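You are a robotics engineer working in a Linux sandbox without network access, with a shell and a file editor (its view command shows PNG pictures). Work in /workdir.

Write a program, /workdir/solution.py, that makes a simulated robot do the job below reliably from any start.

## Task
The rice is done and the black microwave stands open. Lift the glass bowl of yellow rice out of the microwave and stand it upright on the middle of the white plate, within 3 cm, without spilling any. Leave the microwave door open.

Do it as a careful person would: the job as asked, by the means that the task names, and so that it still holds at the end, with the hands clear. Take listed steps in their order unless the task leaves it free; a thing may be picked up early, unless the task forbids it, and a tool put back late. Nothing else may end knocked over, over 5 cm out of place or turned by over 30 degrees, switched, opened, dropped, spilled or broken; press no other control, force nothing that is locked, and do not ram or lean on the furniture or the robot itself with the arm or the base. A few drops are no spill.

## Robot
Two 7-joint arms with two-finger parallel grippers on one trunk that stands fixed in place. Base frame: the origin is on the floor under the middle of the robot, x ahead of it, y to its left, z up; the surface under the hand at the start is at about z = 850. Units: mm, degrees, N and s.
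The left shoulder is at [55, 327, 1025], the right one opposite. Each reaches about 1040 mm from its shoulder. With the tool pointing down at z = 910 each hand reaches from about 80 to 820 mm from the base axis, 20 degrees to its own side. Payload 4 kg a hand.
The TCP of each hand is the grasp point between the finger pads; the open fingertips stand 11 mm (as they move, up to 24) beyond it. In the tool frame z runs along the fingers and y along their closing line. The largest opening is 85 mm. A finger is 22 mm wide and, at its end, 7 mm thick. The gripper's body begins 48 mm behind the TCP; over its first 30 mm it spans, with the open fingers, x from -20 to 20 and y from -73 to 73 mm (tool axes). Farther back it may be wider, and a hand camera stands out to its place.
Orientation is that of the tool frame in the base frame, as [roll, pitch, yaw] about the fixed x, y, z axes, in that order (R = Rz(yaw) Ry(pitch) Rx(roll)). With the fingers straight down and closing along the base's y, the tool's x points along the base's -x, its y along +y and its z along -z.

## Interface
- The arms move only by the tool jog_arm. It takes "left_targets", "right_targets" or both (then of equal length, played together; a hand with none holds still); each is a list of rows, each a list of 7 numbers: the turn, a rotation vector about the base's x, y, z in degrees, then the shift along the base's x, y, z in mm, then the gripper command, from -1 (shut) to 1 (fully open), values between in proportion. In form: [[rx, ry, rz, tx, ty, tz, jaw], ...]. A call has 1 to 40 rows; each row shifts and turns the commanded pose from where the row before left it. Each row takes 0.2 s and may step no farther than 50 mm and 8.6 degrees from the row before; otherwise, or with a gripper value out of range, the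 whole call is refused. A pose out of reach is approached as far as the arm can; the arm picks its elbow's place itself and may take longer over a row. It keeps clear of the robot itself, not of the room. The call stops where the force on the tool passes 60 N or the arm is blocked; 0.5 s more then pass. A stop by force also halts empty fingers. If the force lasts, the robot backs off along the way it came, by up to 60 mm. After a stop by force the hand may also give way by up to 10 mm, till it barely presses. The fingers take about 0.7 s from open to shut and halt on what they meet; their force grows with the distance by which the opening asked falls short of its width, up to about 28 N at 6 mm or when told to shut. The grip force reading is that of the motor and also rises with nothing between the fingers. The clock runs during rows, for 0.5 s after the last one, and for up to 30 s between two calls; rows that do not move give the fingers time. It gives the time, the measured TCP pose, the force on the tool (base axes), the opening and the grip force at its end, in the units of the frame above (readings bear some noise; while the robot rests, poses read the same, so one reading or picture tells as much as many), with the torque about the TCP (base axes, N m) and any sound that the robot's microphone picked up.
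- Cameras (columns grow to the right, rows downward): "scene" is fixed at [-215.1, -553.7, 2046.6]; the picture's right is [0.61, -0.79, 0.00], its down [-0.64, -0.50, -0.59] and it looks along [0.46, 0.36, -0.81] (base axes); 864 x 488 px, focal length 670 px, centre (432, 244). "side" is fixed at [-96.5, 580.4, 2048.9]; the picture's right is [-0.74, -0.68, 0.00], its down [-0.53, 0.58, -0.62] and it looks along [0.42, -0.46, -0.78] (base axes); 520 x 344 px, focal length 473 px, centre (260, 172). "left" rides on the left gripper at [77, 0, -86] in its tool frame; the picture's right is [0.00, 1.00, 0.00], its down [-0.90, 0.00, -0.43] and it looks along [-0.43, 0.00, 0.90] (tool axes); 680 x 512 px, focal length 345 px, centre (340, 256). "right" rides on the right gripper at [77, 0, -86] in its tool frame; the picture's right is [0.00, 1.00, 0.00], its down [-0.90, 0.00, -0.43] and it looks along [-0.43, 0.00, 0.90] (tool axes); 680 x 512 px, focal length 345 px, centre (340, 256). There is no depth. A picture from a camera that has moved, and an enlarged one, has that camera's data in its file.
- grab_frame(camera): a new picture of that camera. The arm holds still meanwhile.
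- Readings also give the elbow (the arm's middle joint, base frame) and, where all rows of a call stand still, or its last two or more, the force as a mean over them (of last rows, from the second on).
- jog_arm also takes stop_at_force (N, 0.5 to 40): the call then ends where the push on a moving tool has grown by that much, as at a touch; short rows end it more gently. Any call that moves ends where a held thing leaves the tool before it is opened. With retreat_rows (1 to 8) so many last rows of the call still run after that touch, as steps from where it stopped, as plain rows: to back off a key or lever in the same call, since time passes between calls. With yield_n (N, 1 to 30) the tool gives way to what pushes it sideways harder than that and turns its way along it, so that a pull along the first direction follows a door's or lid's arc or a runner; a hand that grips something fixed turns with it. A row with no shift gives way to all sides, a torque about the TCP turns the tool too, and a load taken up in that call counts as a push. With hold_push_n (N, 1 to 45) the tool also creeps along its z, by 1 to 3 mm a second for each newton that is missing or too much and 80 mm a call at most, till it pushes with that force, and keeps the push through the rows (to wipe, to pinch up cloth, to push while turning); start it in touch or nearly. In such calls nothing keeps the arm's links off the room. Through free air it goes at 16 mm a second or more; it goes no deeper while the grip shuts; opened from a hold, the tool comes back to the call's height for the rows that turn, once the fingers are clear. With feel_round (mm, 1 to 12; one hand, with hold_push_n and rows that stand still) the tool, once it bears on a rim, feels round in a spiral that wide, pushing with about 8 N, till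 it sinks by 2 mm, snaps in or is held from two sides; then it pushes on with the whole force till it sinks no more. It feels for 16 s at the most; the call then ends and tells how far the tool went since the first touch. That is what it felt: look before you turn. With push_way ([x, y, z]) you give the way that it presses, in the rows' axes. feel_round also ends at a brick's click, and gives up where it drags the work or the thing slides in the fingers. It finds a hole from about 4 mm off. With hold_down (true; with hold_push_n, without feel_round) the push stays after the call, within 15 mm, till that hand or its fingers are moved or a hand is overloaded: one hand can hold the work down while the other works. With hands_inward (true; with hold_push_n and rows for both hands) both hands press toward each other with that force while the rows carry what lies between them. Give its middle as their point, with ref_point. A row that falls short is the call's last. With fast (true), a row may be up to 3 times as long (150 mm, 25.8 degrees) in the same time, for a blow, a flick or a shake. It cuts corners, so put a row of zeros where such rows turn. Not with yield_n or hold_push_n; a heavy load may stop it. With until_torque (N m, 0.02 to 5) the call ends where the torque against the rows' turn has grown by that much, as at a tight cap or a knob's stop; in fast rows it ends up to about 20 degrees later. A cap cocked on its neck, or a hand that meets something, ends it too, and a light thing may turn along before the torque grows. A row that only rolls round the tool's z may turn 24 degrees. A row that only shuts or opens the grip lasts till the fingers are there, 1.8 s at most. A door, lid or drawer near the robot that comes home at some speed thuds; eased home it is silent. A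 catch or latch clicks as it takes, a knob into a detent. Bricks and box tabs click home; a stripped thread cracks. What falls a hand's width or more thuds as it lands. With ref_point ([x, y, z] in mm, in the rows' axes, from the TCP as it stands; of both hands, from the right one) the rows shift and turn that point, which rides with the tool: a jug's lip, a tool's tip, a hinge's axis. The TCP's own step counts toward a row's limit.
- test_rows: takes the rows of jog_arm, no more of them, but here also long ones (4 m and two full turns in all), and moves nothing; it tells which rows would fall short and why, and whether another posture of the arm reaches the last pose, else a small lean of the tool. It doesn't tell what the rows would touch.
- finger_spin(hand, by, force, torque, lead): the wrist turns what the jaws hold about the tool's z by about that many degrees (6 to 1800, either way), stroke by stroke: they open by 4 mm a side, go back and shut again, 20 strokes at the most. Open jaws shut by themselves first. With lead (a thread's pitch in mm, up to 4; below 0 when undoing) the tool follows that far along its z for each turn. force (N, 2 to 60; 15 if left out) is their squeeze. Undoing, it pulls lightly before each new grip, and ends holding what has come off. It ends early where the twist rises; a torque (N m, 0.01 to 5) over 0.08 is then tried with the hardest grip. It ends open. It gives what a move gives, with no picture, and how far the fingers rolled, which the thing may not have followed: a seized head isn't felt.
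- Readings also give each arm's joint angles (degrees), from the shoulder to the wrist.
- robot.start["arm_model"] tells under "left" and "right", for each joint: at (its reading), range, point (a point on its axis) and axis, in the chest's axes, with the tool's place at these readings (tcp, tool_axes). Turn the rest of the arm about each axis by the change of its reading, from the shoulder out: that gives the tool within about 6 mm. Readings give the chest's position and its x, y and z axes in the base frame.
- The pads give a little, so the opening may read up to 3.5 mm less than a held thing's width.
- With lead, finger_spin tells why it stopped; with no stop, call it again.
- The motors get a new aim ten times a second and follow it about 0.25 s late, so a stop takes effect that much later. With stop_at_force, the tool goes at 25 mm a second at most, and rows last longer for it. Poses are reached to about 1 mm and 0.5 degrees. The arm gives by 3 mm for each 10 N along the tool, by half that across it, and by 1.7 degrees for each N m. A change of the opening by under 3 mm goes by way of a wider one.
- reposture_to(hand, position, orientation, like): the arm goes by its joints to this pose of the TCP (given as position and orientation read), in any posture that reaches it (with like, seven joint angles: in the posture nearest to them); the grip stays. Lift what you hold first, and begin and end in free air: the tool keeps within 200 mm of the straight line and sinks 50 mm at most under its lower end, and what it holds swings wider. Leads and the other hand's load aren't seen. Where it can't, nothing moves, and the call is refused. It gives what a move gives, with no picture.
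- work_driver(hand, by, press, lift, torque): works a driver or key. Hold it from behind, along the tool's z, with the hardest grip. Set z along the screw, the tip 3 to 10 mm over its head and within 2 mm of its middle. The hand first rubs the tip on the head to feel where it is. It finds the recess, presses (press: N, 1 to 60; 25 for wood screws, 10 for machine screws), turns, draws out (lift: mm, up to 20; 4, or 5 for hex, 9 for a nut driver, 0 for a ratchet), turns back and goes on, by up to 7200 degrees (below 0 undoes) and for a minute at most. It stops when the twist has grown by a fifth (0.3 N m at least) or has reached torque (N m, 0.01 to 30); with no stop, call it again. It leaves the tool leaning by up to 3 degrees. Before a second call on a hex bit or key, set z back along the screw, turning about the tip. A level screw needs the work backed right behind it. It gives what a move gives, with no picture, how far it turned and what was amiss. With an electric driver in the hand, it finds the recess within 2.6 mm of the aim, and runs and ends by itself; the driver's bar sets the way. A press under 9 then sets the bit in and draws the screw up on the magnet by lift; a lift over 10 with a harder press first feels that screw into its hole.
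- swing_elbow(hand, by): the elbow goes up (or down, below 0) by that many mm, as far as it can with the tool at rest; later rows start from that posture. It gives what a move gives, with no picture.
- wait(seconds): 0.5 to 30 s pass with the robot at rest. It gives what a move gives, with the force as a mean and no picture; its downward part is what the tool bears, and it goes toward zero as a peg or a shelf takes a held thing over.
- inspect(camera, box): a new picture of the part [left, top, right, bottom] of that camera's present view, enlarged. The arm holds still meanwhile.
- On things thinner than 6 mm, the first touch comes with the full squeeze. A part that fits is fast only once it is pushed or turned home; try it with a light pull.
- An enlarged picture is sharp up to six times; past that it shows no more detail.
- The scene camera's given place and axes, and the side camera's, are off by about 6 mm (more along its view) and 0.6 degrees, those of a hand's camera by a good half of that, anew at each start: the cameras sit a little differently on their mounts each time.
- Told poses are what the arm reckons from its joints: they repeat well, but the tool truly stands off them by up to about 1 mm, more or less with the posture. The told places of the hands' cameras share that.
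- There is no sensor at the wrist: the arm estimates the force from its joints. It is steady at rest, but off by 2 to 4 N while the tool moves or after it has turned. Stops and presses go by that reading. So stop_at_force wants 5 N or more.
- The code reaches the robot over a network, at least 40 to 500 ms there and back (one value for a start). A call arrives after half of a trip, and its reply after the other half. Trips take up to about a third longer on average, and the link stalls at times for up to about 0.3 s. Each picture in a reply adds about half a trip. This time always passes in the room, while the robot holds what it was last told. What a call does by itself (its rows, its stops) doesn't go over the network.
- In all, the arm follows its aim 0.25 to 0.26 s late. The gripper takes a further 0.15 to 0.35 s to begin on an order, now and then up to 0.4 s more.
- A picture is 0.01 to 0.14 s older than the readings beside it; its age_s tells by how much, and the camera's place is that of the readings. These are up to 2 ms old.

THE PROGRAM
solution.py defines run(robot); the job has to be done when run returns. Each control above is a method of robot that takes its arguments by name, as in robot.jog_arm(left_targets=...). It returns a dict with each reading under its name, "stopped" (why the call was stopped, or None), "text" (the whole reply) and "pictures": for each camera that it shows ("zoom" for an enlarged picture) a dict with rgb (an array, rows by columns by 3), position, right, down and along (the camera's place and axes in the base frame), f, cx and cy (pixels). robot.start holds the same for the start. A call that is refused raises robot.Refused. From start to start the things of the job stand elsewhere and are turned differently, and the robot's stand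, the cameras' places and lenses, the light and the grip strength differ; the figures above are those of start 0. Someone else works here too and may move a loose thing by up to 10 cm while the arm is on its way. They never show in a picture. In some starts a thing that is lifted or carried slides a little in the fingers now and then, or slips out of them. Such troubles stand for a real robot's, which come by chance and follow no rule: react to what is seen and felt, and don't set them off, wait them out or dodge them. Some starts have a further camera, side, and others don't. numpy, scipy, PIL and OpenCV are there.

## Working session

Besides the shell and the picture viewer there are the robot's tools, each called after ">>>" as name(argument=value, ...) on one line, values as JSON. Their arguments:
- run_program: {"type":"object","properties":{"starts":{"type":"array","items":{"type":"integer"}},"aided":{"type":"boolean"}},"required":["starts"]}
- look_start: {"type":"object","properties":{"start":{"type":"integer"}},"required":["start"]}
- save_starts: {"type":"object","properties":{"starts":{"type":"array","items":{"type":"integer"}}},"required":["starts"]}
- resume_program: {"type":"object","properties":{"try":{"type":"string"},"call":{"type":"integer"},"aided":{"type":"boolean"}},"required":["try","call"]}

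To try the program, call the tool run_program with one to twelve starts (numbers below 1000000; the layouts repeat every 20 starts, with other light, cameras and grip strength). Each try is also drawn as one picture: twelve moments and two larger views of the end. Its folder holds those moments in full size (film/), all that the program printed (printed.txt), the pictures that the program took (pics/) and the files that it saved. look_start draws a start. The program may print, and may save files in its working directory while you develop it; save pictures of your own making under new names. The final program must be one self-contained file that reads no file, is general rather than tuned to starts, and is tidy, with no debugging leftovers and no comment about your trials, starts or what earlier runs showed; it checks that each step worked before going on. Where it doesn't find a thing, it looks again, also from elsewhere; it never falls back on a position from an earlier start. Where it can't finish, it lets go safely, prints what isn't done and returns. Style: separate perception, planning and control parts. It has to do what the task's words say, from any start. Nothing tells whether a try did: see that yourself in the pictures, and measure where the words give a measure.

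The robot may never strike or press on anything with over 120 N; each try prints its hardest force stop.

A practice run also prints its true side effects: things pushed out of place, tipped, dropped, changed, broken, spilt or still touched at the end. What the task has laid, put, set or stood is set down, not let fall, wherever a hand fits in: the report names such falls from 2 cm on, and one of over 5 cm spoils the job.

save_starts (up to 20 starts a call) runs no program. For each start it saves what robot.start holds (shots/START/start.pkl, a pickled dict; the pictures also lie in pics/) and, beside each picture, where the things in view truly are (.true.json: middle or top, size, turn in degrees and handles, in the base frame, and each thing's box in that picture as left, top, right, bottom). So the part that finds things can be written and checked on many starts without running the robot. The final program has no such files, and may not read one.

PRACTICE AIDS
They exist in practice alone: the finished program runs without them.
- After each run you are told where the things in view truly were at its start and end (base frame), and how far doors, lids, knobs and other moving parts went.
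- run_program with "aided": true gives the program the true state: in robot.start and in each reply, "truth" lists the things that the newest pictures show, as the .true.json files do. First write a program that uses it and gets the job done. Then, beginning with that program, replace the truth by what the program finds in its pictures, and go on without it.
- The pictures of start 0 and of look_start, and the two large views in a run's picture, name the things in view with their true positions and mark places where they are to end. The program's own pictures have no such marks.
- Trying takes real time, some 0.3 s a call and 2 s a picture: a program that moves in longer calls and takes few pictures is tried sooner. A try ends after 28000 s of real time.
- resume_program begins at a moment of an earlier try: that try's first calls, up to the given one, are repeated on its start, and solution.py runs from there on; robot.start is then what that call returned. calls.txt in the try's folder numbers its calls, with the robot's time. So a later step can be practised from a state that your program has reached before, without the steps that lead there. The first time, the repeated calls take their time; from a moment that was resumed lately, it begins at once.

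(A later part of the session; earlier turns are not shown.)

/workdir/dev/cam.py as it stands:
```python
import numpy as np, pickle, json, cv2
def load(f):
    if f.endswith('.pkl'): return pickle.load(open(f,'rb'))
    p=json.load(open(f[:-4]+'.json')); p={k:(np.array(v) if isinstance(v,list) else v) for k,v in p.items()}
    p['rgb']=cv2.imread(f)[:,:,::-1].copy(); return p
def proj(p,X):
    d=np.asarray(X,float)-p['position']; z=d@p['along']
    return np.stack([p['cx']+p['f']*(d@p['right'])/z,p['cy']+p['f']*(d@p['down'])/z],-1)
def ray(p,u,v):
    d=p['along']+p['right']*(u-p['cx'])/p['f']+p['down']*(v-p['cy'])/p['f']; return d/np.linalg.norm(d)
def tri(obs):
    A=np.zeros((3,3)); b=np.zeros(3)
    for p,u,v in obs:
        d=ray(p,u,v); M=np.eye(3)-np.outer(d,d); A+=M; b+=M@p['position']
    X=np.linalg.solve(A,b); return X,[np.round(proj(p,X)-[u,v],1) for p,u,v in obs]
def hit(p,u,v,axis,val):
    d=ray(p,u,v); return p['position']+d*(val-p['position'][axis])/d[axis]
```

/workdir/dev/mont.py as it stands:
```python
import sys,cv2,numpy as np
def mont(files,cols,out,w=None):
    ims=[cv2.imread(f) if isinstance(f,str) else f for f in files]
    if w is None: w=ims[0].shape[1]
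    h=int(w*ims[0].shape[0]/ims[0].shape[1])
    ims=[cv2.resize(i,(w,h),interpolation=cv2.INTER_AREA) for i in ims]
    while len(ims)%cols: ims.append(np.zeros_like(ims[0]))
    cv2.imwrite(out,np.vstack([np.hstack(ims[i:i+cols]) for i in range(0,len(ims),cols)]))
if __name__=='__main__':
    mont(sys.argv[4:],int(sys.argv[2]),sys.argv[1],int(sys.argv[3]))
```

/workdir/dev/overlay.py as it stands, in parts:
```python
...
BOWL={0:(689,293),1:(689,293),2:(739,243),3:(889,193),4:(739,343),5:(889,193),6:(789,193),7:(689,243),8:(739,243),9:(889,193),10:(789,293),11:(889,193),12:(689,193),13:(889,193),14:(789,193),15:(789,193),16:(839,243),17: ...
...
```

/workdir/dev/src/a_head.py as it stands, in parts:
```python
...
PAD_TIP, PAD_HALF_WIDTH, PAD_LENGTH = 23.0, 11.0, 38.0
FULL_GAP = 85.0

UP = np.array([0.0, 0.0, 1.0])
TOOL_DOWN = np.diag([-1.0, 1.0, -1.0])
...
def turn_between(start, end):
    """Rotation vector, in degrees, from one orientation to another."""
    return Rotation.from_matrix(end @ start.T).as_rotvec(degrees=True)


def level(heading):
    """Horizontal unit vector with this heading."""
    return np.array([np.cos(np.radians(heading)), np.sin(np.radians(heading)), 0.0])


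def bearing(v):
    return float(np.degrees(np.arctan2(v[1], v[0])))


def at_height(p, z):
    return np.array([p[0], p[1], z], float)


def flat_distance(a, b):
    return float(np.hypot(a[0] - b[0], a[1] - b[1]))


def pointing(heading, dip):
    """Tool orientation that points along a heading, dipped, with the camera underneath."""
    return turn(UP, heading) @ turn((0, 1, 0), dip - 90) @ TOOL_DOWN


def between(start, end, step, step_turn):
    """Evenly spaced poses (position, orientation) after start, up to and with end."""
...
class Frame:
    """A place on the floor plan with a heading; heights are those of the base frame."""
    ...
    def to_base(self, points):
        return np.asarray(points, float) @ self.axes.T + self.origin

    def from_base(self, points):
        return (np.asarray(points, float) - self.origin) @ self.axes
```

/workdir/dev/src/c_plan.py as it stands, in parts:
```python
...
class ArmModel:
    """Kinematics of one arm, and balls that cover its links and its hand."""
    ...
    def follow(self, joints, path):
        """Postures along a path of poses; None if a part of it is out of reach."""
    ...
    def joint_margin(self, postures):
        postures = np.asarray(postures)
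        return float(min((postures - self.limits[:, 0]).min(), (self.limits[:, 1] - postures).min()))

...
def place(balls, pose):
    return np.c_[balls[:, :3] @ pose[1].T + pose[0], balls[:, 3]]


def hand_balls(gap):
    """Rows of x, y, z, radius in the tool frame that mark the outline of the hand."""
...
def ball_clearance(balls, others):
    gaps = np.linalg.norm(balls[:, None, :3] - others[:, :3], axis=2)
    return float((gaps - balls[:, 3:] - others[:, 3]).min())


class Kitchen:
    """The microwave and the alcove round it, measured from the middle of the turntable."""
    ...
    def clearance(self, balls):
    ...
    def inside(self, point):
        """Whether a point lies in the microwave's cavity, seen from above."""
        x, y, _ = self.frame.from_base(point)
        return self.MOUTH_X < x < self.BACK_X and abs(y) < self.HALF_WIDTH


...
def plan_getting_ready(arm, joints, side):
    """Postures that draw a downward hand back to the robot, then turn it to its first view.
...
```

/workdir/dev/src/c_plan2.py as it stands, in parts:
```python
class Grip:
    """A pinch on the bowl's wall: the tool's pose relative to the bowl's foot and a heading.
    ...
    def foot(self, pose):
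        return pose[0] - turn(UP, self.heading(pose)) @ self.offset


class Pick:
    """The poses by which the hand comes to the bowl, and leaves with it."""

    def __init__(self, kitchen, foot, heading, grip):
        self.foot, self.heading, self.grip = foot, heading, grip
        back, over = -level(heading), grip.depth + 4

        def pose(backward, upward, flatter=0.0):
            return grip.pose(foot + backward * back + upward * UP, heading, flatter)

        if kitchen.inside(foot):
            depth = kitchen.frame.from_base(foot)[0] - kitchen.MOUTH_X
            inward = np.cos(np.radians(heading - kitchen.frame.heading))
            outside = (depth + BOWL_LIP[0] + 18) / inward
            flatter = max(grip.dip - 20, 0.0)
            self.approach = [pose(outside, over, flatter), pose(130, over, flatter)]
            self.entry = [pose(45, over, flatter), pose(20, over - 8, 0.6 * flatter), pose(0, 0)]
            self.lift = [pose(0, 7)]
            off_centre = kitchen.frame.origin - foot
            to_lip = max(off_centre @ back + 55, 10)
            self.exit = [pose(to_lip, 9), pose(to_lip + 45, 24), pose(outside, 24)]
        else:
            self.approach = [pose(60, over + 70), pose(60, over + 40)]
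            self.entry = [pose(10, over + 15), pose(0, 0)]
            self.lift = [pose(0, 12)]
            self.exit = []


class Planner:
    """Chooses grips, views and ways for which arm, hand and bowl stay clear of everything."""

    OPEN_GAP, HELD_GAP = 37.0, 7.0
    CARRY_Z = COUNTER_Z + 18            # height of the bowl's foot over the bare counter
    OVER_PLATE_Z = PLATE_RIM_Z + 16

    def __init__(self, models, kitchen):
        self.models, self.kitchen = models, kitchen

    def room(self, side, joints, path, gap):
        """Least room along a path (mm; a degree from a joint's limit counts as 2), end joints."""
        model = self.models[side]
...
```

```bash
cd /workdir; python3 - <<'E'
s=open('dev/src/c_plan2.py').read()
s=s[:s.index('class Pick:')]
s+='''class Pick:
    """The poses by which the hand comes to the bowl, and leaves with it.

    In the microwave the hand comes in flat under the ceiling and dips over the rim last.
    In front of it the hand may be swung to the left, which keeps the wrist off the shoulder.
    """

    def __init__(self, kitchen, foot, grip, heading, swing=0.0):
        self.foot, self.grip, self.heading, self.swing = foot, grip, heading, swing
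        back, over = -level(heading), grip.depth + 4

        def pose(backward, upward, flatter=0.0, swung=0.0):
            return grip.pose(foot + backward * back + upward * UP, heading + swung, flatter)

        if kitchen.inside(foot):
            depth = kitchen.frame.from_base(foot)[0] - kitchen.MOUTH_X
            outside = (depth + BOWL_LIP[0] + 18) / np.cos(np.radians(heading - kitchen.frame.heading))
            flatter = max(grip.dip - 20, 0.0)
            to_lip = max((kitchen.frame.origin - foot) @ back + 55, 10)
            self.approach = [pose(outside, over, flatter, swing), pose(130, over, flatter)]
            self.entry = [pose(45, over, flatter), pose(20, over - 8, 0.6 * flatter), pose(0, 0)]
            self.lift = [pose(0, 7)]
            self.exit = [pose(to_lip, 9), pose(to_lip + 45, 24), pose(outside, 24, swung=swing)]
        else:
            self.approach = [pose(70, over + 70), pose(70, over + 40)]
            self.entry = [pose(10, over + 15), pose(0, 0)]
            self.lift = [pose(0, 12)]
            self.exit = []


class Planner:
    """Chooses grips, views and ways for which arm, hand and bowl stay clear of everything."""

    OPEN_GAP, HELD_GAP = 37.0, 7.0
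    CARRY_Z = COUNTER_Z + 18            # height of the bowl's foot over the bare counter
    OVER_PLATE_Z = PLATE_RIM_Z + 16
    ENOUGH_ROOM = 12.0

    def __init__(self, models, kitchen):
        self.models, self.kitchen = models, kitchen

    def room(self, side, joints, path, gap):
        """Least room along a path (mm; a degree from a joint's limit counts as 2), end joints."""
        model = self.models[side]
        postures = model.follow(joints[side], path)
        if postures is None:
            return -np.inf, joints
        other_side = "right" if side == "left" else "left"
        other = self.models[other_side].balls(joints[other_side], FULL_GAP)
        room = 2 * (model.joint_margin(postures) - 3)
        for posture in postures[::-2]:
            balls = model.balls(posture, gap)
            room = min(room, self.kitchen.clearance(balls), ball_clearance(balls, other) - 20)
        return room, {**joints, side: postures[-1]}

    def hand_room(self, path, gap):
        poses = path[:1] + [p for a, b in zip(path, path[1:]) for p in between(a, b, 12, 4)]
        return self.kitchen.clearance(np.vstack([place(hand_balls(gap), p) for p in poses]))

    def bowl_room(self, grip, path):
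        """Least room between the carried bowl and what stands to its sides."""
        feet = np.array([grip.foot(pose) for pose in path])
        return self.kitchen.clearance(np.c_[feet[:, :2], np.full(len(feet), 1000.0),
                                            np.full(len(feet), BOWL_LIP[0])])

    def picks(self, foot):
        """Ways to pick up the bowl with the room that they leave the hand, the best first."""
        if self.kitchen.inside(foot):
            grips = [Grip(dip, depth, side) for side in (1, -1)
                     for dip, depth in ((28.5, 18), (26, 17), (23, 15), (20, 13))]
            headings = self.kitchen.frame.heading + np.arange(-15, 41, 5)
        else:
            grips = [Grip(45, 25, side) for side in (1, -1)]
            headings = np.arange(-70, 61, 10)
        rated = []
        for grip, heading in itertools.product(grips, headings):
            pick = Pick(self.kitchen, foot, grip, heading)
            held = pick.lift + pick.exit
            rated.append((pick, min(self.hand_room(pick.approach + pick.entry, self.OPEN_GAP),
                                    self.hand_room(held, self.HELD_GAP) + 4,
                                    self.bowl_room(grip, held), self.ENOUGH_ROOM)))
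        return sorted((item for item in rated if item[1] > 2),
                      key=lambda item: -item[1] - 0.7 * item[0].grip.depth - 2 * item[0].grip.side)

    def pick(self, joints, foot, goal):
        """The best pick from which the arm can also go on to the goal; None if there is none."""
        for pick, room in self.picks(foot)[:30]:
            for swing in (0, 15, 30) if pick.exit else (0,):
                pick = Pick(self.kitchen, foot, pick.grip, pick.heading, swing)
                way, there = self.transit("left", joints, pick.approach[0], self.OPEN_GAP)
                if way is None:
                    continue
                room_in, there = self.room("left", there, pick.approach[1:] + pick.entry, self.OPEN_GAP)
                room_out, there = self.room("left", there, pick.lift + pick.exit, self.HELD_GAP)
                if min(room_in, room_out + 4) > room - 3 and self.carry(there, pick.grip, goal):
                    pick.approach = way + pick.approach[1:]
                    return pick
        return None

    def transit(self, side, joints, target, gap):
        """A way for the empty hand to a pose, and the joints there; None if there is none."""
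        start = self.models[side].pose(joints[side])
        middle = between(start, target, np.inf, np.inf)[0] if False else None
        turned = Rotation.from_rotvec(turn_between(start[1], target[1]) / 2, True).as_matrix()
        middle = (start[0] + target[0]) / 2
        least = min(self.ENOUGH_ROOM, self.hand_room([start], gap) - 1, self.hand_room([target], gap) - 1)
        for detour in [(0, 0, 0), (0, -60, 0), (0, 0, 60), (-60, -60, 30), (60, 0, 60), (0, -120, 60)]:
            path = [(middle + detour, turned @ start[1]), target]
            room, there = self.room(side, joints, path, gap)
            if room >= least:
                return path, there
        return None, joints

    def track(self, foot, goal):
        """Places for the bowl's foot: low along the free strip of counter, then over the goal."""
        kitchen = self.kitchen
        start, end = kitchen.frame.from_base(foot), kitchen.frame.from_base(goal)
        corners = [start]
        for y in (start[1] - 20, kitchen.PANEL_LEFT_Y + 40, kitchen.PANEL_RIGHT_Y - 40):
            if end[1] < y < corners[-1][1] and y > kitchen.PANEL_RIGHT_Y - 41:
                straight = np.interp(-y, (-corners[-1][1], -end[1]), (corners[-1][0], end[0]))
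                corners.append(np.array([min(straight, kitchen.LANE_X), y, 0]))
        feet = [start]
        for corner in corners[1:] + [end]:
            count = int(np.ceil(max(flat_distance(feet[-1], corner) / 30, 1)))
            feet += list(np.linspace(feet[-1], corner, count + 1)[1:])
        feet = np.array(feet)
        to_goal = np.linalg.norm((feet - end)[:, :2], axis=1)
        feet[1:, 2] = np.maximum(
            np.interp(to_goal - PLATE_RADIUS, (50, 90), (self.OVER_PLATE_Z, self.CARRY_Z)),
            np.interp(np.linalg.norm((feet - start)[:, :2], axis=1), (0, 50), (start[2], 0 + self.CARRY_Z)))[1:]
        return kitchen.frame.to_base(feet)

    def carry(self, joints, grip, goal):
        """Poses that carry the held bowl to just over the goal; None if there are none."""
        pose = self.models["left"].pose(joints["left"])
        feet, heading = self.track(grip.foot(pose), goal), grip.heading(pose)
        run = np.r_[0, np.cumsum(np.linalg.norm(np.diff(feet, axis=0), axis=1))]
        natural = bearing(goal - self.models["left"].shoulder) + 35
        best, best_room = None, 2.0
        for last, early in itertools.product((0, -15, 15, -30, 30), (0, 15, 30)):
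            headings = np.interp(run, np.array([0, 0.15, 0.35, 1]) * run[-1],
                                 (heading, heading + early, heading + early, natural + last))
            path = [grip.pose(*stop) for stop in zip(feet, headings)][1:]
            down = grip.pose(at_height(goal, PLATE_WELL_Z), headings[-1])
            room = min(self.room("left", joints, path + [down], self.HELD_GAP)[0],
                       self.bowl_room(grip, path))
            if room > best_room:
                best, best_room = path, room
            if room >= self.ENOUGH_ROOM:
                break
        return best
'''
s=s.replace("        middle = between(start, target, np.inf, np.inf)[0] if False else None\n","").replace("0 + self.CARRY_Z","self.CARRY_Z")
open('dev/src/c_plan2.py','w').write(s)
E
cat > dev/t5.py <<'E'
import pickle,sys,time,json,glob
for f in ('a_head','c_plan','c_plan2'): exec(open(f'dev/src/{f}.py').read())
np.set_printoptions(precision=0,suppress=True,linewidth=200)
from overlay import BOWL
def plate(s):
    for f in glob.glob(f'shots/{s}/pics/*.true.json'):
        for t in json.load(open(f))['things']:
            if t['name']=='side plate' and 'centre' in t: return np.array(t['centre'])
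if __name__=='__main__':
 for s in range(20):
    st=pickle.load(open(f'shots/{s}/start.pkl','rb'))
    K=Kitchen(Frame(*BOWL[s])); A={h:ArmModel(st,h) for h in('left','right')}; P=Planner(A,K)
    g=plate(s); t=time.time()
    J=dict(READY_JOINTS); J['right']=np.array([-60.,-15,0,113,0,78,-130])
    pk=P.pick(J,np.array([*BOWL[s],908.]),g)
    if pk is None: print(s,BOWL[s],g,'NONE',f'{time.time()-t:.1f}'); continue
    r1,J1=P.room('left',J,pk.approach+pk.entry,37); r2,J2=P.room('left',J1,pk.lift+pk.exit,7); c=P.carry(J2,pk.grip,g); r3,J3=P.room('left',J2,c,7)
    print(s,BOWL[s],g,f'{time.time()-t:.1f}s h{pk.heading} sw{pk.swing} dip{pk.grip.dip} side{pk.grip.side} rooms {r1:.0f} {r2:.0f} {r3:.0f} hend {pk.grip.heading(c[-1]):.0f}',J2['left'],J3['left'])
E
python3 dev/t5.py
```

```text
0 (689, 293) [ 322. -385.  860.] 1.1s h25.0 sw15 dip28.5 side1 rooms 7 4 22 hend -35 [ 64.  23.  -1. 128.  63.  72.  15.] [ 76.  45. -11.  92. 102.  47.  37.]
1 (689, 293) [ 297. -319.  860.] 1.1s h25.0 sw15 dip28.5 side1 rooms 7 4 15 hend -35 [ 64.  23.  -1. 128.  63.  73.  15.] [ 77.  40. -11. 106. 108.  51.  26.]
2 (739, 243) [ 370. -350.  860.] 0.8s h20.0 sw15 dip28.5 side1 rooms 10 12 27 hend -31 [ 62.  24.   4. 124.  70.  66.  20.] [ 75.  44.  -7.  95. 102.  46.  34.]
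3 (889, 193) [ 522. -315.  860.] 0.6s h20.0 sw0 dip28.5 side1 rooms 10 4 40 hend -19 [ 49.  30.  11. 112.  91.  45.  29.] [66. 48. -1. 85. 96. 41. 41.]
4 (739, 343) [ 375. -341.  860.] 1.1s h25.0 sw15 dip28.5 side1 rooms 9 4 24 hend -30 [ 59.  21.   8. 131.  73.  63.  17.] [ 75.  43.  -4.  97. 103.  45.  32.]
5 (889, 193) [ 507. -201.  860.] 0.7s h20.0 sw0 dip28.5 side1 rooms 10 4 40 hend -15 [ 49.  30.  11. 112.  91.  45.  29.] [ 65.  39.   1. 106. 106.  44.  24.]
6 (789, 193) [ 426. -241.  860.] 0.6s h20.0 sw0 dip28.5 side1 rooms 10 4 24 hend -22 [ 56.  24.   4. 125.  88.  55.  21.] [ 69.  38.  -6. 109. 108.  48.  23.]
7 (689, 243) [ 467. -177.  861.] 0.6s h20.0 sw15 dip28.5 side1 rooms 8 12 22 hend -16 [ 66.  23.  -2. 128.  66.  71.  15.] [ 64.  36.  -5. 114. 109.  49.  19.]
8 (739, 243) [ 386. -331.  860.] 0.6s h20.0 sw15 dip28.5 side1 rooms 10 12 27 hend -29 [ 62.  24.   4. 124.  70.  66.  20.] [ 74.  43.  -6.  97. 103.  46.  32.]
9 (889, 193) [ 575. -307.  860.] 0.6s h20.0 sw0 dip28.5 side1 rooms 10 4 40 hend -16 [ 49.  30.  11. 113.  91.  45.  29.] [62. 50. -1. 79. 92. 40. 46.]
10 (789, 293) [ 543. -299.  861.] 0.7s h20.0 sw15 dip28.5 side1 rooms 10 12 18 hend -17 [ 58.  24.  14. 126.  79.  56.  21.] [66. 48.  2. 85. 94. 39. 41.]
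11 (889, 193) [ 614. -354.  860.] 0.6s h20.0 sw0 dip28.5 side1 rooms 10 4 40 hend -16 [ 49.  30.  11. 112.  91.  45.  29.] [60. 58. -4. 63. 84. 41. 61.]
12 (689, 193) [ 410. -298.  860.] 0.7s h20.0 sw0 dip28.5 side1 rooms 10 4 13 hend -26 [ 64.  20.  -6. 133.  78.  66.  15.] [ 68.  42. -11. 101. 106.  49.  30.]
13 (889, 193) [ 668. -304.  861.] 0.7s h20.0 sw0 dip28.5 side1 rooms 10 4 40 hend -11 [ 49.  30.  11. 112.  91.  45.  29.] [56. 57. -3. 63. 83. 41. 61.]
14 (789, 193) [ 492. -297.  860.] 0.7s h20.0 sw0 dip28.5 side1 rooms 10 4 24 hend -20 [ 56.  24.   4. 125.  88.  55.  21.] [ 65.  45.  -5.  92. 101.  44.  36.]Traceback (most recent call last):
  File "/workdir/dev/t5.py", line 15, in <module>
    pk=P.pick(J,np.array([*BOWL[s],908.]),g)
  File "<string>", line 135, in pick
  File "<string>", line 176, in carry
  File "<string>", line 164, in track
ValueError: cannot convert float NaN to integer
```

```bash
cd /workdir; cat >> dev/src/c_plan2.py <<'E'

    def view(self, side, joints, target, angles):
        """A way to a pose whose camera sees the target clear of the fingers; None if none.

        angles lists heading and dip of the line of sight, in the order of preference.
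        """
        for (heading, dip), distance in itertools.product(angles, (330, 380)):
            rotation = pointing(heading, dip + 14)
            camera = target - distance * pointing(heading, dip)[:, 2]
            pose = (camera - rotation @ HAND_CAMERA, rotation)
            if self.hand_room([pose], FULL_GAP) > 30:
                way, _ = self.transit(side, joints, pose, FULL_GAP)
                if way:
                    return way
        return None

    def plate_view(self, joints, plate):
        """The right camera looks from the right, which leaves the left to the other hand."""
        angles = [(heading, dip) for heading in (60, 45, 75, 30, 90, 0) for dip in (62, 72, 52)]
        return self.view("right", joints, plate, angles)
E
python3 - <<'E'
s=open('/workdir/dev/src/a_head.py').read()
s=s.replace("FULL_GAP = 85.0\n","FULL_GAP = 85.0\nHAND_CAMERA = np.array([77.0, 0.0, -86.0])      # in the tool frame\n")
open('/workdir/dev/src/a_head.py','w').write(s)
E
cat > dev/t5.py <<'E'
import pickle,sys,time,json,glob
for f in ('a_head','c_plan','c_plan2'): exec(open(f'dev/src/{f}.py').read())
np.set_printoptions(precision=0,suppress=True,linewidth=200)
from overlay import BOWL
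def plate(s):
    for f in glob.glob(f'shots/{s}/pics/*.true.json'):
        for t in json.load(open(f))['things']:
            if t['name']=='side plate' and 'centre' in t: return np.array(t['centre'])
    return np.array([BOWL[s][0]-300,BOWL[s][1]-500,860.])
if __name__=='__main__':
 for s in range(20):
    st=pickle.load(open(f'shots/{s}/start.pkl','rb'))
    K=Kitchen(Frame(*BOWL[s])); A={h:ArmModel(st,h) for h in('left','right')}; P=Planner(A,K)
    g=plate(s); t=time.time()
    J=dict(READY_JOINTS); w=P.plate_view(J,g)
    if w is None: print(s,'no view'); continue
    r0,J=P.room('right',J,w,85); print('   view',f'{r0:.0f}',J['right'],w[-1][0],f'{bearing(w[-1][1][:,2]):.0f}')
    pk=P.pick(J,np.array([*BOWL[s],908.]),g)
    if pk is None: print(s,BOWL[s],g,'NONE',f'{time.time()-t:.1f}'); continue
    r1,J1=P.room('left',J,pk.approach+pk.entry,37); r2,J2=P.room('left',J1,pk.lift+pk.exit,7); c=P.carry(J2,pk.grip,g); r3,J3=P.room('left',J2,c,7)
    print(s,BOWL[s],g,f'{time.time()-t:.1f}s h{pk.heading} sw{pk.swing} dip{pk.grip.dip} side{pk.grip.side} rooms {r1:.0f} {r2:.0f} {r3:.0f} hend {pk.grip.heading(c[-1]):.0f}',J2['left'],J3['left'])
E
python3 dev/t5.py
```

```text
   view 38 [-17.  -8.  21. 108. -11.  82. -80.] [ 292. -436. 1087.] 60
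0 (689, 293) [ 322. -385.  860.] 1.2s h25.0 sw15 dip28.5 side1 rooms 7 4 22 hend -35 [ 64.  23.  -1. 128.  63.  72.  15.] [ 76.  45. -11.  92. 102.  47.  37.]
   view 45 [-13. -16.  13. 114. -10.  81. -93.] [ 267. -370. 1087.] 60
1 (689, 293) [ 297. -319.  860.] 1.1s h25.0 sw15 dip28.5 side1 rooms 7 4 15 hend -35 [ 64.  23.  -1. 128.  63.  73.  15.] [ 77.  40. -11. 106. 108.  51.  26.]
   view 39 [-16.  -5.  12. 105. -13.  79. -89.] [ 340. -401. 1087.] 60
2 (739, 243) [ 370. -350.  860.] 0.8s h20.0 sw15 dip28.5 side1 rooms 10 12 27 hend -31 [ 62.  24.   4. 124.  70.  66.  20.] [ 75.  44.  -7.  95. 102.  46.  34.]
   view 37 [ -15.   13.   -1.   85.  -13.   78. -103.] [ 492. -366. 1087.] 60
3 (889, 193) [ 522. -315.  860.] 0.7s h20.0 sw0 dip28.5 side1 rooms 10 4 40 hend -19 [ 49.  30.  11. 112.  91.  45.  29.] [66. 48. -1. 85. 96. 41. 41.]
   view 35 [-16.  -5.  11. 105. -13.  79. -91.] [ 345. -392. 1087.] 60
4 (739, 343) [ 375. -341.  860.] 1.3s h25.0 sw15 dip28.5 side1 rooms 9 4 24 hend -30 [ 59.  21.   8. 131.  73.  63.  17.] [ 75.  43.  -4.  97. 103.  45.  32.]
   view 49 [  -8.   10.  -11.   90.  -10.   73. -121.] [ 477. -252. 1087.] 60
5 (889, 193) [ 507. -201.  860.] 0.7s h20.0 sw0 dip28.5 side1 rooms 10 4 40 hend -15 [ 49.  30.  11. 112.  91.  45.  29.] [ 65.  39.   1. 106. 106.  44.  24.]
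   view 35 [ -10.   -1.   -4.  102.  -13.   74. -111.] [ 396. -292. 1087.] 60
6 (789, 193) [ 426. -241.  860.] 0.7s h20.0 sw0 dip28.5 side1 rooms 10 4 24 hend -22 [ 56.  24.   4. 125.  88.  55.  21.] [ 69.  38.  -6. 109. 108.  48.  23.]
   view 25 [ -10.   -0.   -1.  107.  -24.   66. -103.] [ 418. -262. 1074.] 60
7 (689, 243) [ 467. -177.  861.] 0.9s h20.0 sw15 dip28.5 side1 rooms 8 12 22 hend -16 [ 66.  23.  -2. 128.  66.  71.  15.] [ 64.  36.  -5. 114. 109.  49.  19.]
   view 28 [-15.  -4.   9. 104. -14.  78. -93.] [ 356. -382. 1087.] 60
8 (739, 243) [ 386. -331.  860.] 0.7s h20.0 sw15 dip28.5 side1 rooms 10 12 27 hend -29 [ 62.  24.   4. 124.  70.  66.  20.] [ 74.  43.  -6.  97. 103.  46.  32.]
   view 13 [ -15.   20.   -4.   76.  -12.   80. -107.] [ 545. -358. 1087.] 60
9 (889, 193) [ 575. -307.  860.] 0.8s h20.0 sw0 dip28.5 side1 rooms 10 4 40 hend -16 [ 49.  30.  11. 113.  91.  45.  29.] [62. 50. -1. 79. 92. 40. 46.]
   view 36 [-20.  14.   5.  90. -26.  75. -89.] [ 494. -384. 1074.] 60
10 (789, 293) [ 543. -299.  861.] 0.8s h20.0 sw15 dip28.5 side1 rooms 10 12 18 hend -17 [ 58.  24.  14. 126.  79.  56.  21.] [66. 48.  2. 85. 94. 39. 41.]
   view 13 [ -17.   27.   -2.   65.  -13.   84. -104.] [ 584. -405. 1087.] 60
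11 (889, 193) [ 614. -354.  860.] 0.7s h20.0 sw0 dip28.5 side1 rooms 10 4 40 hend -16 [ 49.  30.  11. 112.  91.  45.  29.] [60. 58. -4. 63. 84. 41. 61.]
   view 38 [-16.  -2.  17. 109. -24.  76. -80.] [ 361. -383. 1073.] 60
12 (689, 193) [ 410. -298.  860.] 0.8s h20.0 sw0 dip28.5 side1 rooms 10 4 13 hend -26 [ 64.  20.  -6. 133.  78.  66.  15.] [ 68.  42. -11. 101. 106.  49.  30.]
   view 38 [-20.  30.  -2.  66. -23.  80. -98.] [ 619. -389. 1074.] 60
13 (889, 193) [ 668. -304.  861.] 0.8s h20.0 sw0 dip28.5 side1 rooms 10 4 40 hend -11 [ 49.  30.  11. 112.  91.  45.  29.] [56. 57. -3. 63. 83. 41. 61.]
   view 13 [ -14.    9.   -1.   91.  -14.   76. -104.] [ 462. -348. 1087.] 60
14 (789, 193) [ 492. -297.  860.] 0.7s h20.0 sw0 dip28.5 side1 rooms 10 4 24 hend -20 [ 56.  24.   4. 125.  88.  55.  21.] [ 65.  45.  -5.  92. 101.  44.  36.]
   view 13 [ -15.    9.   -0.   91.  -14.   77. -103.] [ 459. -358. 1087.] 60
15 (789, 193) [ 489. -307.  860.] 0.7s h20.0 sw0 dip28.5 side1 rooms 10 4 24 hend -21 [ 56.  24.   4. 125.  88.  55.  21.] [ 66.  46.  -5.  91. 100.  44.  37.]
   view 22 [-17.  11.   2.  89. -14.  78. -98.] [ 467. -388. 1087.] 60
16 (839, 243) [ 497. -337.  860.] 0.7s h20.0 sw0 dip28.5 side1 rooms 10 4 18 hend -22 [ 50.  24.  12. 125.  99.  46.  20.] [67. 48. -3. 84. 96. 42. 42.]
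   view 39 [-18.   2.  10.  98. -15.  79. -89.] [ 390. -414. 1087.] 60
17 (789, 293) [ 420. -363.  860.] 0.8s h20.0 sw15 dip28.5 side1 rooms 10 12 18 hend -28 [ 58.  24.  14. 126.  79.  56.  21.] [74. 47. -1. 88. 97. 41. 39.]
   view 14 [ -11.    8.   -5.   93.  -13.   74. -111.] [ 459. -308. 1087.] 60
18 (789, 243) [ 489. -257.  860.] 0.8s h20.0 sw0 dip28.5 side1 rooms 10 4 23 hend -19 [ 53.  21.   8. 131.  96.  51.  17.] [ 66.  42.  -3. 100. 104.  44.  30.]
   view 40 [ -11.  -15.    7.  113.  -12.   79. -100.] [ 288. -335. 1087.] 60
19 (689, 293) [ 318. -284.  860.] 1.1s h25.0 sw15 dip28.5 side1 rooms 7 4 21 hend -32 [ 64.  23.  -1. 128.  63.  73.  15.] [ 76.  38. -10. 111. 109.  51.  22.]
```

```bash
cd /workdir; cat > dev/src/d_control.py <<'E'

# ======================================================================================
# Control: moving the arms and taking pictures
# ======================================================================================

class Trouble(Exception):
    """A step has failed in a way that the job cannot go on from."""


class Body:
    """The robot's controls, and its latest readings."""

    def __init__(self, robot):
        self.robot = robot
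        self.reading = robot.start
        self.jaw = {"left": 1.0, "right": 1.0}

    def pose(self, side):
        rotation = Rotation.from_euler("xyz", self.reading[side + "_orientation"], True)
        return np.array(self.reading[side + "_position"]), rotation.as_matrix()

    def joints(self):
        return {side: np.array(self.reading[side + "_joint angles"]) for side in self.jaw}

    def gap(self, side="left"):
        return self.reading[side + "_finger_gap"]

    def picture(self, camera):
        self.reading = self.robot.grab_frame(camera=camera)
        return Picture(self.reading["pictures"][camera])

    def play(self, side, rows, **options):
        """Sends rows; tells whether all of them ran."""
        for first in range(0, len(rows), 40):
            self.reading = self.robot.jog_arm(**{side + "_targets": rows[first:first + 40]}, **options)
            if self.reading["stopped"]:
                return False
        return True

    def move(self, side, path, step=30.0, step_turn=5.0, **options):
        """Moves a hand through poses; tells whether it came to the last one."""
        rows, last = [], self.pose(side)
        for pose in path:
            for target in between(last, pose, step, step_turn):
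                rows.append([*turn_between(last[1], target[1]).tolist(),
                             *(target[0] - last[0]).tolist(), self.jaw[side]])
                last = target
        return self.play(side, rows, **options) and self.is_at(side, last)

    def is_at(self, side, pose):
        position, rotation = self.pose(side)
        return (np.linalg.norm(position - pose[0]) < 6
                and np.linalg.norm(turn_between(rotation, pose[1])) < 3)

    def set_gap(self, side, gap):
        self.jaw[side] = 2 * gap / FULL_GAP - 1
        self.play(side, [[0.0] * 6 + [self.jaw[side]]] * 4)

    def follow_postures(self, side, model, postures):
        """Moves an arm by its joints, in stretches short enough to keep to the postures."""
        last = postures[0]
        for index, posture in enumerate(postures, 1):
            far = np.abs(posture - last) >= (18, 12, 18, 15, 25, 25, 45)
            if not far.any() and index < len(postures):
                continue
            position, rotation = model.pose(posture)
            self.reading = self.robot.reposture_to(
                hand=side, position=position.tolist(), like=posture.tolist(),
                orientation=Rotation.from_matrix(rotation).as_euler("xyz", True).tolist())
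            if self.reading["stopped"]:
                return False
            last = posture
        return True
E
cat > dev/src/x_collect.py <<'E'

import pickle
class Picture:
    def __init__(self,d): self.d=d
BOWL={0:(689,293),1:(689,293),2:(739,243),3:(889,193),4:(739,343),5:(889,193),6:(789,193),7:(689,243),8:(739,243),9:(889,193),10:(789,293),11:(889,193),12:(689,193),13:(889,193),14:(789,193),15:(789,193),16:(839,243),17:(789,293),18:(789,243),19:(689,293)}
def run(robot):
    np.set_printoptions(precision=1,suppress=True,linewidth=200)
    b=Body(robot); T={}; n=[0]
    def learn(r):
        for t in r.get('truth',[]):
            if 'centre' in t: T[t['name']]=t
    def snap(cam,tag):
        p=b.picture(cam); learn(b.reading); n[0]+=1
        d=dict(p.d); d['truth']=b.reading['truth']; d['reading']={k:v for k,v in b.reading.items() if k not in('pictures','truth','text')}
        pickle.dump(d,open(f'{n[0]:02d}_{tag}_{cam}.pkl','wb'))
        t=[t for t in b.reading['truth'] if t['name']=='glass rice bowl']; pl=[t for t in b.reading['truth'] if t['name']=='side plate' and 'centre' in t]
        s=''
        if t:
            pose=b.pose('left'); s=f"bowl {t[0]['centre']} tilt {t[0]['tilt']} {t[0]['foot_top_z']} intool {pose[1].T@(np.array(t[0]['centre'])-pose[0])}"
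        print(f"{tag} {cam} t={b.reading['t']} gap {b.gap()} F {b.reading['left_ft_force']} {s} plate {pl[0]['centre'] if pl else ''}")
    def chk(ok,tag,side='left'):
        if not ok: print('FAIL',tag,b.reading['stopped'],b.reading['text'][:600]); raise Trouble(tag)
    learn(robot.start)
    M={h:ArmModel(robot.start,h) for h in('left','right')}
    for h in ('right','left'):
        chk(b.follow_postures(h,M[h],plan_getting_ready(M[h],b.joints()[h],h)),'ready'); print(h,b.joints()[h],b.reading['t'])
    snap('left','ready'); snap('right','ready'); snap('scene','ready')
    c=T['glass turntable']['centre']; K=Kitchen(Frame(c[0],c[1])); P=Planner(M,K)
    plate=lambda: np.array(T['side plate']['centre']); foot=lambda: at_height(T['glass rice bowl']['centre'],TURNTABLE_Z)
    chk(b.move('right',P.plate_view(b.joints(),plate())),'view'); snap('right','view')
    b.set_gap('left',P.OPEN_GAP)
    pk=P.pick(b.joints(),foot(),plate())
    chk(b.move('left',pk.approach[:-1]),'app0'); snap('left','app0')
    if flat_distance(foot(),pk.foot)>5: print('MOVED'); pk=P.pick(b.joints(),foot(),plate()); chk(b.move('left',pk.approach[:-1]),'app0'); snap('left','app0')
    chk(b.move('left',pk.approach[-1:],step=15),'app1'); snap('left','app1')
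    if flat_distance(foot(),pk.foot)>5: print('MOVED late'); return
    chk(b.move('left',pk.entry,step=8,step_turn=2,stop_at_force=10),'entry'); snap('left','entry')
    b.set_gap('left',17); b.set_gap('left',0); snap('left','shut')
    chk(b.move('left',pk.lift,step=5),'lift'); snap('left','lift')
    for i,k in enumerate(pk.exit):
        chk(b.move('left',[k],step=12,step_turn=2.5),'exit'); snap('left',f'exit{i}')
    snap('right','exit')
    path=P.carry(b.joints(),pk.grip,plate())
    for i in range(0,len(path),5):
        chk(b.move('left',path[i:i+5],step=15,step_turn=2.5),'carry'); snap('left','carry')
        if b.gap()<2: print('LOST'); snap('scene','lost'); return
    snap('right','over')
    pose=b.pose('left'); pose=(pose[0]+at_height(plate()-T['glass rice bowl']['centre'],0),pose[1]); chk(b.move('left',[pose],step=10),'centre')
    ok=b.move('left',[(pose[0]-45*UP,pose[1])],step=2,stop_at_force=6); print('down',ok,b.reading['stopped'],b.pose('left')[0]-pose[0]); snap('left','down')
    b.set_gap('left',P.OPEN_GAP); snap('left','open')
    pose=b.pose('left'); back=-level(pk.grip.heading(pose))
    chk(b.move('left',[(pose[0]+35*UP+10*back,pose[1]),(pose[0]+70*UP+80*back,pose[1])],step=15),'away'); snap('left','away'); snap('right','away'); snap('scene','away')
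E
cat > dev/build.sh <<'E'
#!/bin/bash
cd /workdir/dev/src; out=/workdir/solution.py; : > $out; for f in "$@"; do cat $f.py >> $out; done; python3 -m py_compile $out && wc -l $out
E
chmod +x dev/build.sh; dev/build.sh a_head c_plan c_plan2 d_control x_collect
```

```text
630 /workdir/solution.py
```

>>> run_program(starts=[0,11], aided=true)

```text
start 0: the program crashed; ended at 28 s after 17 calls; force stops 0; side effects: none; picture: runs/006_start0/film.png
truly, at the start (base frame, mm): glass rice bowl middle [689.0, 293.0, 937.0], turned -90.0 degrees; side plate top [322.0, -385.0, 856.0], turned 87.0 degrees; mug middle [501.0, -487.0, 899.0], turned -90.0 degrees; microwave door middle [313.0, 518.0, 997.0], turned to 95.0 degrees (shut 0.0, open 100.0); counter mat middle [676.0, -344.0, 851.0], its own corners [[475.0, -43.0, 851.0], [477.0, -639.0, 851.0], [879.0, -642.0, 851.0], [877.0, -46.0, 851.0]], 100% lying open; side plate middle [322.0, -385.0, 860.0], turned 87.0 degrees; microwave low power button middle [495.0, 59.0, 1043.0], slid to -0.0 (shut 0.0, open 1.0); glass turntable middle [689.0, 293.0, 910.0], turned -90.0 degrees; turntable carrier middle [689.0, 293.0, 899.0], turned to -0.0 degrees (shut 0.0, open 90.0); microwave medium power button middle [495.0, 31.0, 1043.0], slid to -0.0 (shut 0.0, open 1.0); microwave high power button middle [495.0, 3.0, 1043.0], slid to -0.0 (shut 0.0, open 1.0); microwave middle [681.0, 244.0, 990.0], turned -90.0 degrees
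truly, at the end (base frame, mm): glass rice bowl middle [689.0, 293.0, 937.0], turned -90.0 degrees; side plate top [322.0, -385.0, 856.0], turned 87.0 degrees; microwave low power button middle [495.0, 59.0, 1043.0], slid to -0.0 (shut 0.0, open 1.0); microwave medium power button middle [495.0, 31.0, 1043.0], slid to -0.0 (shut 0.0, open 1.0); microwave 1 min button middle [495.0, 52.0, 994.0], slid to -0.0 (shut 0.0, open 1.0); microwave stop button middle [495.0, 52.0, 961.0], slid to -0.0 (shut 0.0, open 1.0); microwave high power button middle [495.0, 3.0, 1043.0], slid to -0.0 (shut 0.0, open 1.0); microwave 10 s button middle [495.0, 10.0, 994.0], slid to -0.0 (shut 0.0, open 1.0); side plate middle [322.0, -385.0, 860.0], turned 87.0 degrees; microwave start button middle [495.0, 10.0, 961.0], slid to -0.0 (shut 0.0, open 1.0); mug middle [501.0, -487.0, 899.0], turned -90.0 degrees; microwave middle [681.0, 244.0, 990.0], turned -90.0 degrees; microwave door middle [313.0, 518.0, 997.0], turned to 95.0 degrees (shut 0.0, open 100.0); glass turntable middle [689.0, 293.0, 910.0], turned -90.0 degrees; turntable carrier middle [689.0, 293.0, 899.0], turned to -0.0 degrees (shut 0.0, open 90.0)
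truly, parts that move: microwave door turns from 0 (shut) to 100 (open) degrees: 95 at the start, 95 to 95 on the way, 95 at the end; microwave low power button slides from 0 (shut) to 1 (open) mm: -0 at the start, -0 to -0 on the way, -0 at the end; turntable carrier turns from 0 (shut) to 90 (open) degrees: -0 at the start, -0 to -0 on the way, -0 at the end; microwave medium power button slides from 0 (shut) to 1 (open) mm: -0 at the start, -0 to -0 on the way, -0 at the end; microwave high power button slides from 0 (shut) to 1 (open) mm: -0 at the start, -0 to -0 on the way, -0 at the end; microwave 1 min button slides from 0 (shut) to 1 (open) mm: -0 at the start, -0 to -0 on the way, -0 at the end; microwave stop button slides from 0 (shut) to 1 (open) mm: -0 at the start, -0 to -0 on the way, -0 at the end; microwave 10 s button slides from 0 (shut) to 1 (open) mm: -0 at the start, -0 to -0 on the way, -0 at the end
right [ -20.5  -15.    -0.1  113.    -0.2   78.  -129.8] 7.2
left [ 45.8  -2.8 -11.8 112.9  36.9  69.5  83.3] 27.4
Traceback (most recent call last):
  File "solution.py", line 605, in run
    snap('left','ready'); snap('right','ready'); snap('scene','ready')
    ~~~~^^^^^^^^^^^^^^^^
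  File "solution.py", line 597, in snap
    pose=b.pose('left'); s=f"bowl {t[0]['centre']} tilt {t[0]['tilt']} {t[0]['foot_top_z']} intool {pose[1].T@(np.array(t[0]['centre'])-pose[0])}"
  File "solution.py", line 524, in pose
    rotation = Rotation.from_euler("xyz", self.reading[side + "_orientation"], True)
                                          ~~~~~~~~~~~~^^^^^^^^^^^^^^^^^^^^^^^
KeyError: 'left_orientation'

start 11: the program crashed; ended at 53 s after 22 calls; force stops 0; side effects: none; picture: runs/006_start11/film.png
truly, at the start (base frame, mm): side plate top [614.0, -354.0, 856.0], turned 7.0 degrees; microwave high power button middle [695.0, -97.0, 1043.0], slid to -0.0 (shut 0.0, open 1.0); microwave door middle [513.0, 418.0, 997.0], turned to 95.0 degrees (shut 0.0, open 100.0); microwave medium power button middle [695.0, -69.0, 1043.0], slid to -0.0 (shut 0.0, open 1.0); side plate middle [614.0, -354.0, 860.0], turned 7.0 degrees; microwave 10 s button middle [695.0, -90.0, 994.0], slid to -0.0 (shut 0.0, open 1.0); microwave low power button middle [695.0, -41.0, 1043.0], slid to -0.0 (shut 0.0, open 1.0); microwave start button middle [695.0, -90.0, 961.0], slid to -0.0 (shut 0.0, open 1.0); microwave 1 min button middle [695.0, -48.0, 994.0], slid to -0.0 (shut 0.0, open 1.0); microwave stop button middle [695.0, -48.0, 961.0], slid to -0.0 (shut 0.0, open 1.0)
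truly, at the end (base frame, mm): glass rice bowl middle [889.0, 193.0, 937.0], turned -90.0 degrees; side plate top [614.0, -354.0, 856.0], turned 7.0 degrees; microwave door middle [513.0, 418.0, 997.0], turned to 95.0 degrees (shut 0.0, open 100.0); microwave low power button middle [695.0, -41.0, 1043.0], slid to -0.0 (shut 0.0, open 1.0); microwave 1 min button middle [695.0, -48.0, 994.0], slid to -0.0 (shut 0.0, open 1.0); side plate middle [614.0, -354.0, 860.0], turned 7.0 degrees; microwave medium power button middle [695.0, -69.0, 1043.0], slid to -0.0 (shut 0.0, open 1.0); microwave stop button middle [695.0, -48.0, 961.0], slid to -0.0 (shut 0.0, open 1.0); microwave high power button middle [695.0, -97.0, 1043.0], slid to -0.0 (shut 0.0, open 1.0); microwave 10 s button middle [695.0, -90.0, 994.0], slid to -0.0 (shut 0.0, open 1.0); microwave start button middle [695.0, -90.0, 961.0], slid to -0.0 (shut 0.0, open 1.0)
truly, parts that move: microwave high power button slides from 0 (shut) to 1 (open) mm: -0 at the start, -0 to -0 on the way, -0 at the end; microwave door turns from 0 (shut) to 100 (open) degrees: 95 at the start, 95 to 95 on the way, 95 at the end; microwave medium power button slides from 0 (shut) to 1 (open) mm: -0 at the start, -0 to -0 on the way, -0 at the end; microwave 10 s button slides from 0 (shut) to 1 (open) mm: -0 at the start, -0 to -0 on the way, -0 at the end; microwave low power button slides from 0 (shut) to 1 (open) mm: -0 at the start, -0 to -0 on the way, -0 at the end; microwave start button slides from 0 (shut) to 1 (open) mm: -0 at the start, -0 to -0 on the way, -0 at the end; microwave 1 min button slides from 0 (shut) to 1 (open) mm: -0 at the start, -0 to -0 on the way, -0 at the end; microwave stop button slides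 from 0 (shut) to 1 (open) mm: -0 at the start, -0 to -0 on the way, -0 at the end
right [ -20.3  -15.1    0.   113.2   -0.2   77.8 -129.6] 29.5
left [ 48.3  -2.9  -9.4 112.9  36.7  69.7  83.5] 52.3
Traceback (most recent call last):
  File "solution.py", line 605, in run
    snap('left','ready'); snap('right','ready'); snap('scene','ready')
    ~~~~^^^^^^^^^^^^^^^^
  File "solution.py", line 597, in snap
    pose=b.pose('left'); s=f"bowl {t[0]['centre']} tilt {t[0]['tilt']} {t[0]['foot_top_z']} intool {pose[1].T@(np.array(t[0]['centre'])-pose[0])}"
  File "solution.py", line 524, in pose
    rotation = Rotation.from_euler("xyz", self.reading[side + "_orientation"], True)
                                          ~~~~~~~~~~~~^^^^^^^^^^^^^^^^^^^^^^^
KeyError: 'left_orientation'
```

```bash
cd /workdir; python3 - <<'E'
s=open('dev/src/d_control.py').read()
s=s.replace("""        self.reading = self.robot.grab_frame(camera=camera)
        return Picture(self.reading["pictures"][camera])
""","""        self.shot = self.robot.grab_frame(camera=camera)
        return Picture(self.shot["pictures"][camera])
""")
open('dev/src/d_control.py','w').write(s)
s=open('dev/src/x_collect.py').read()
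s=s.replace("p=b.picture(cam); learn(b.reading); n[0]+=1","p=b.picture(cam); b.reading['truth']=b.shot['truth']; learn(b.reading); n[0]+=1\n        if n[0]==1: print(list(b.shot),list(p.d))")
open('dev/src/x_collect.py','w').write(s)
E
dev/build.sh a_head c_plan c_plan2 d_control x_collect
```

```text
631 /workdir/solution.py
```

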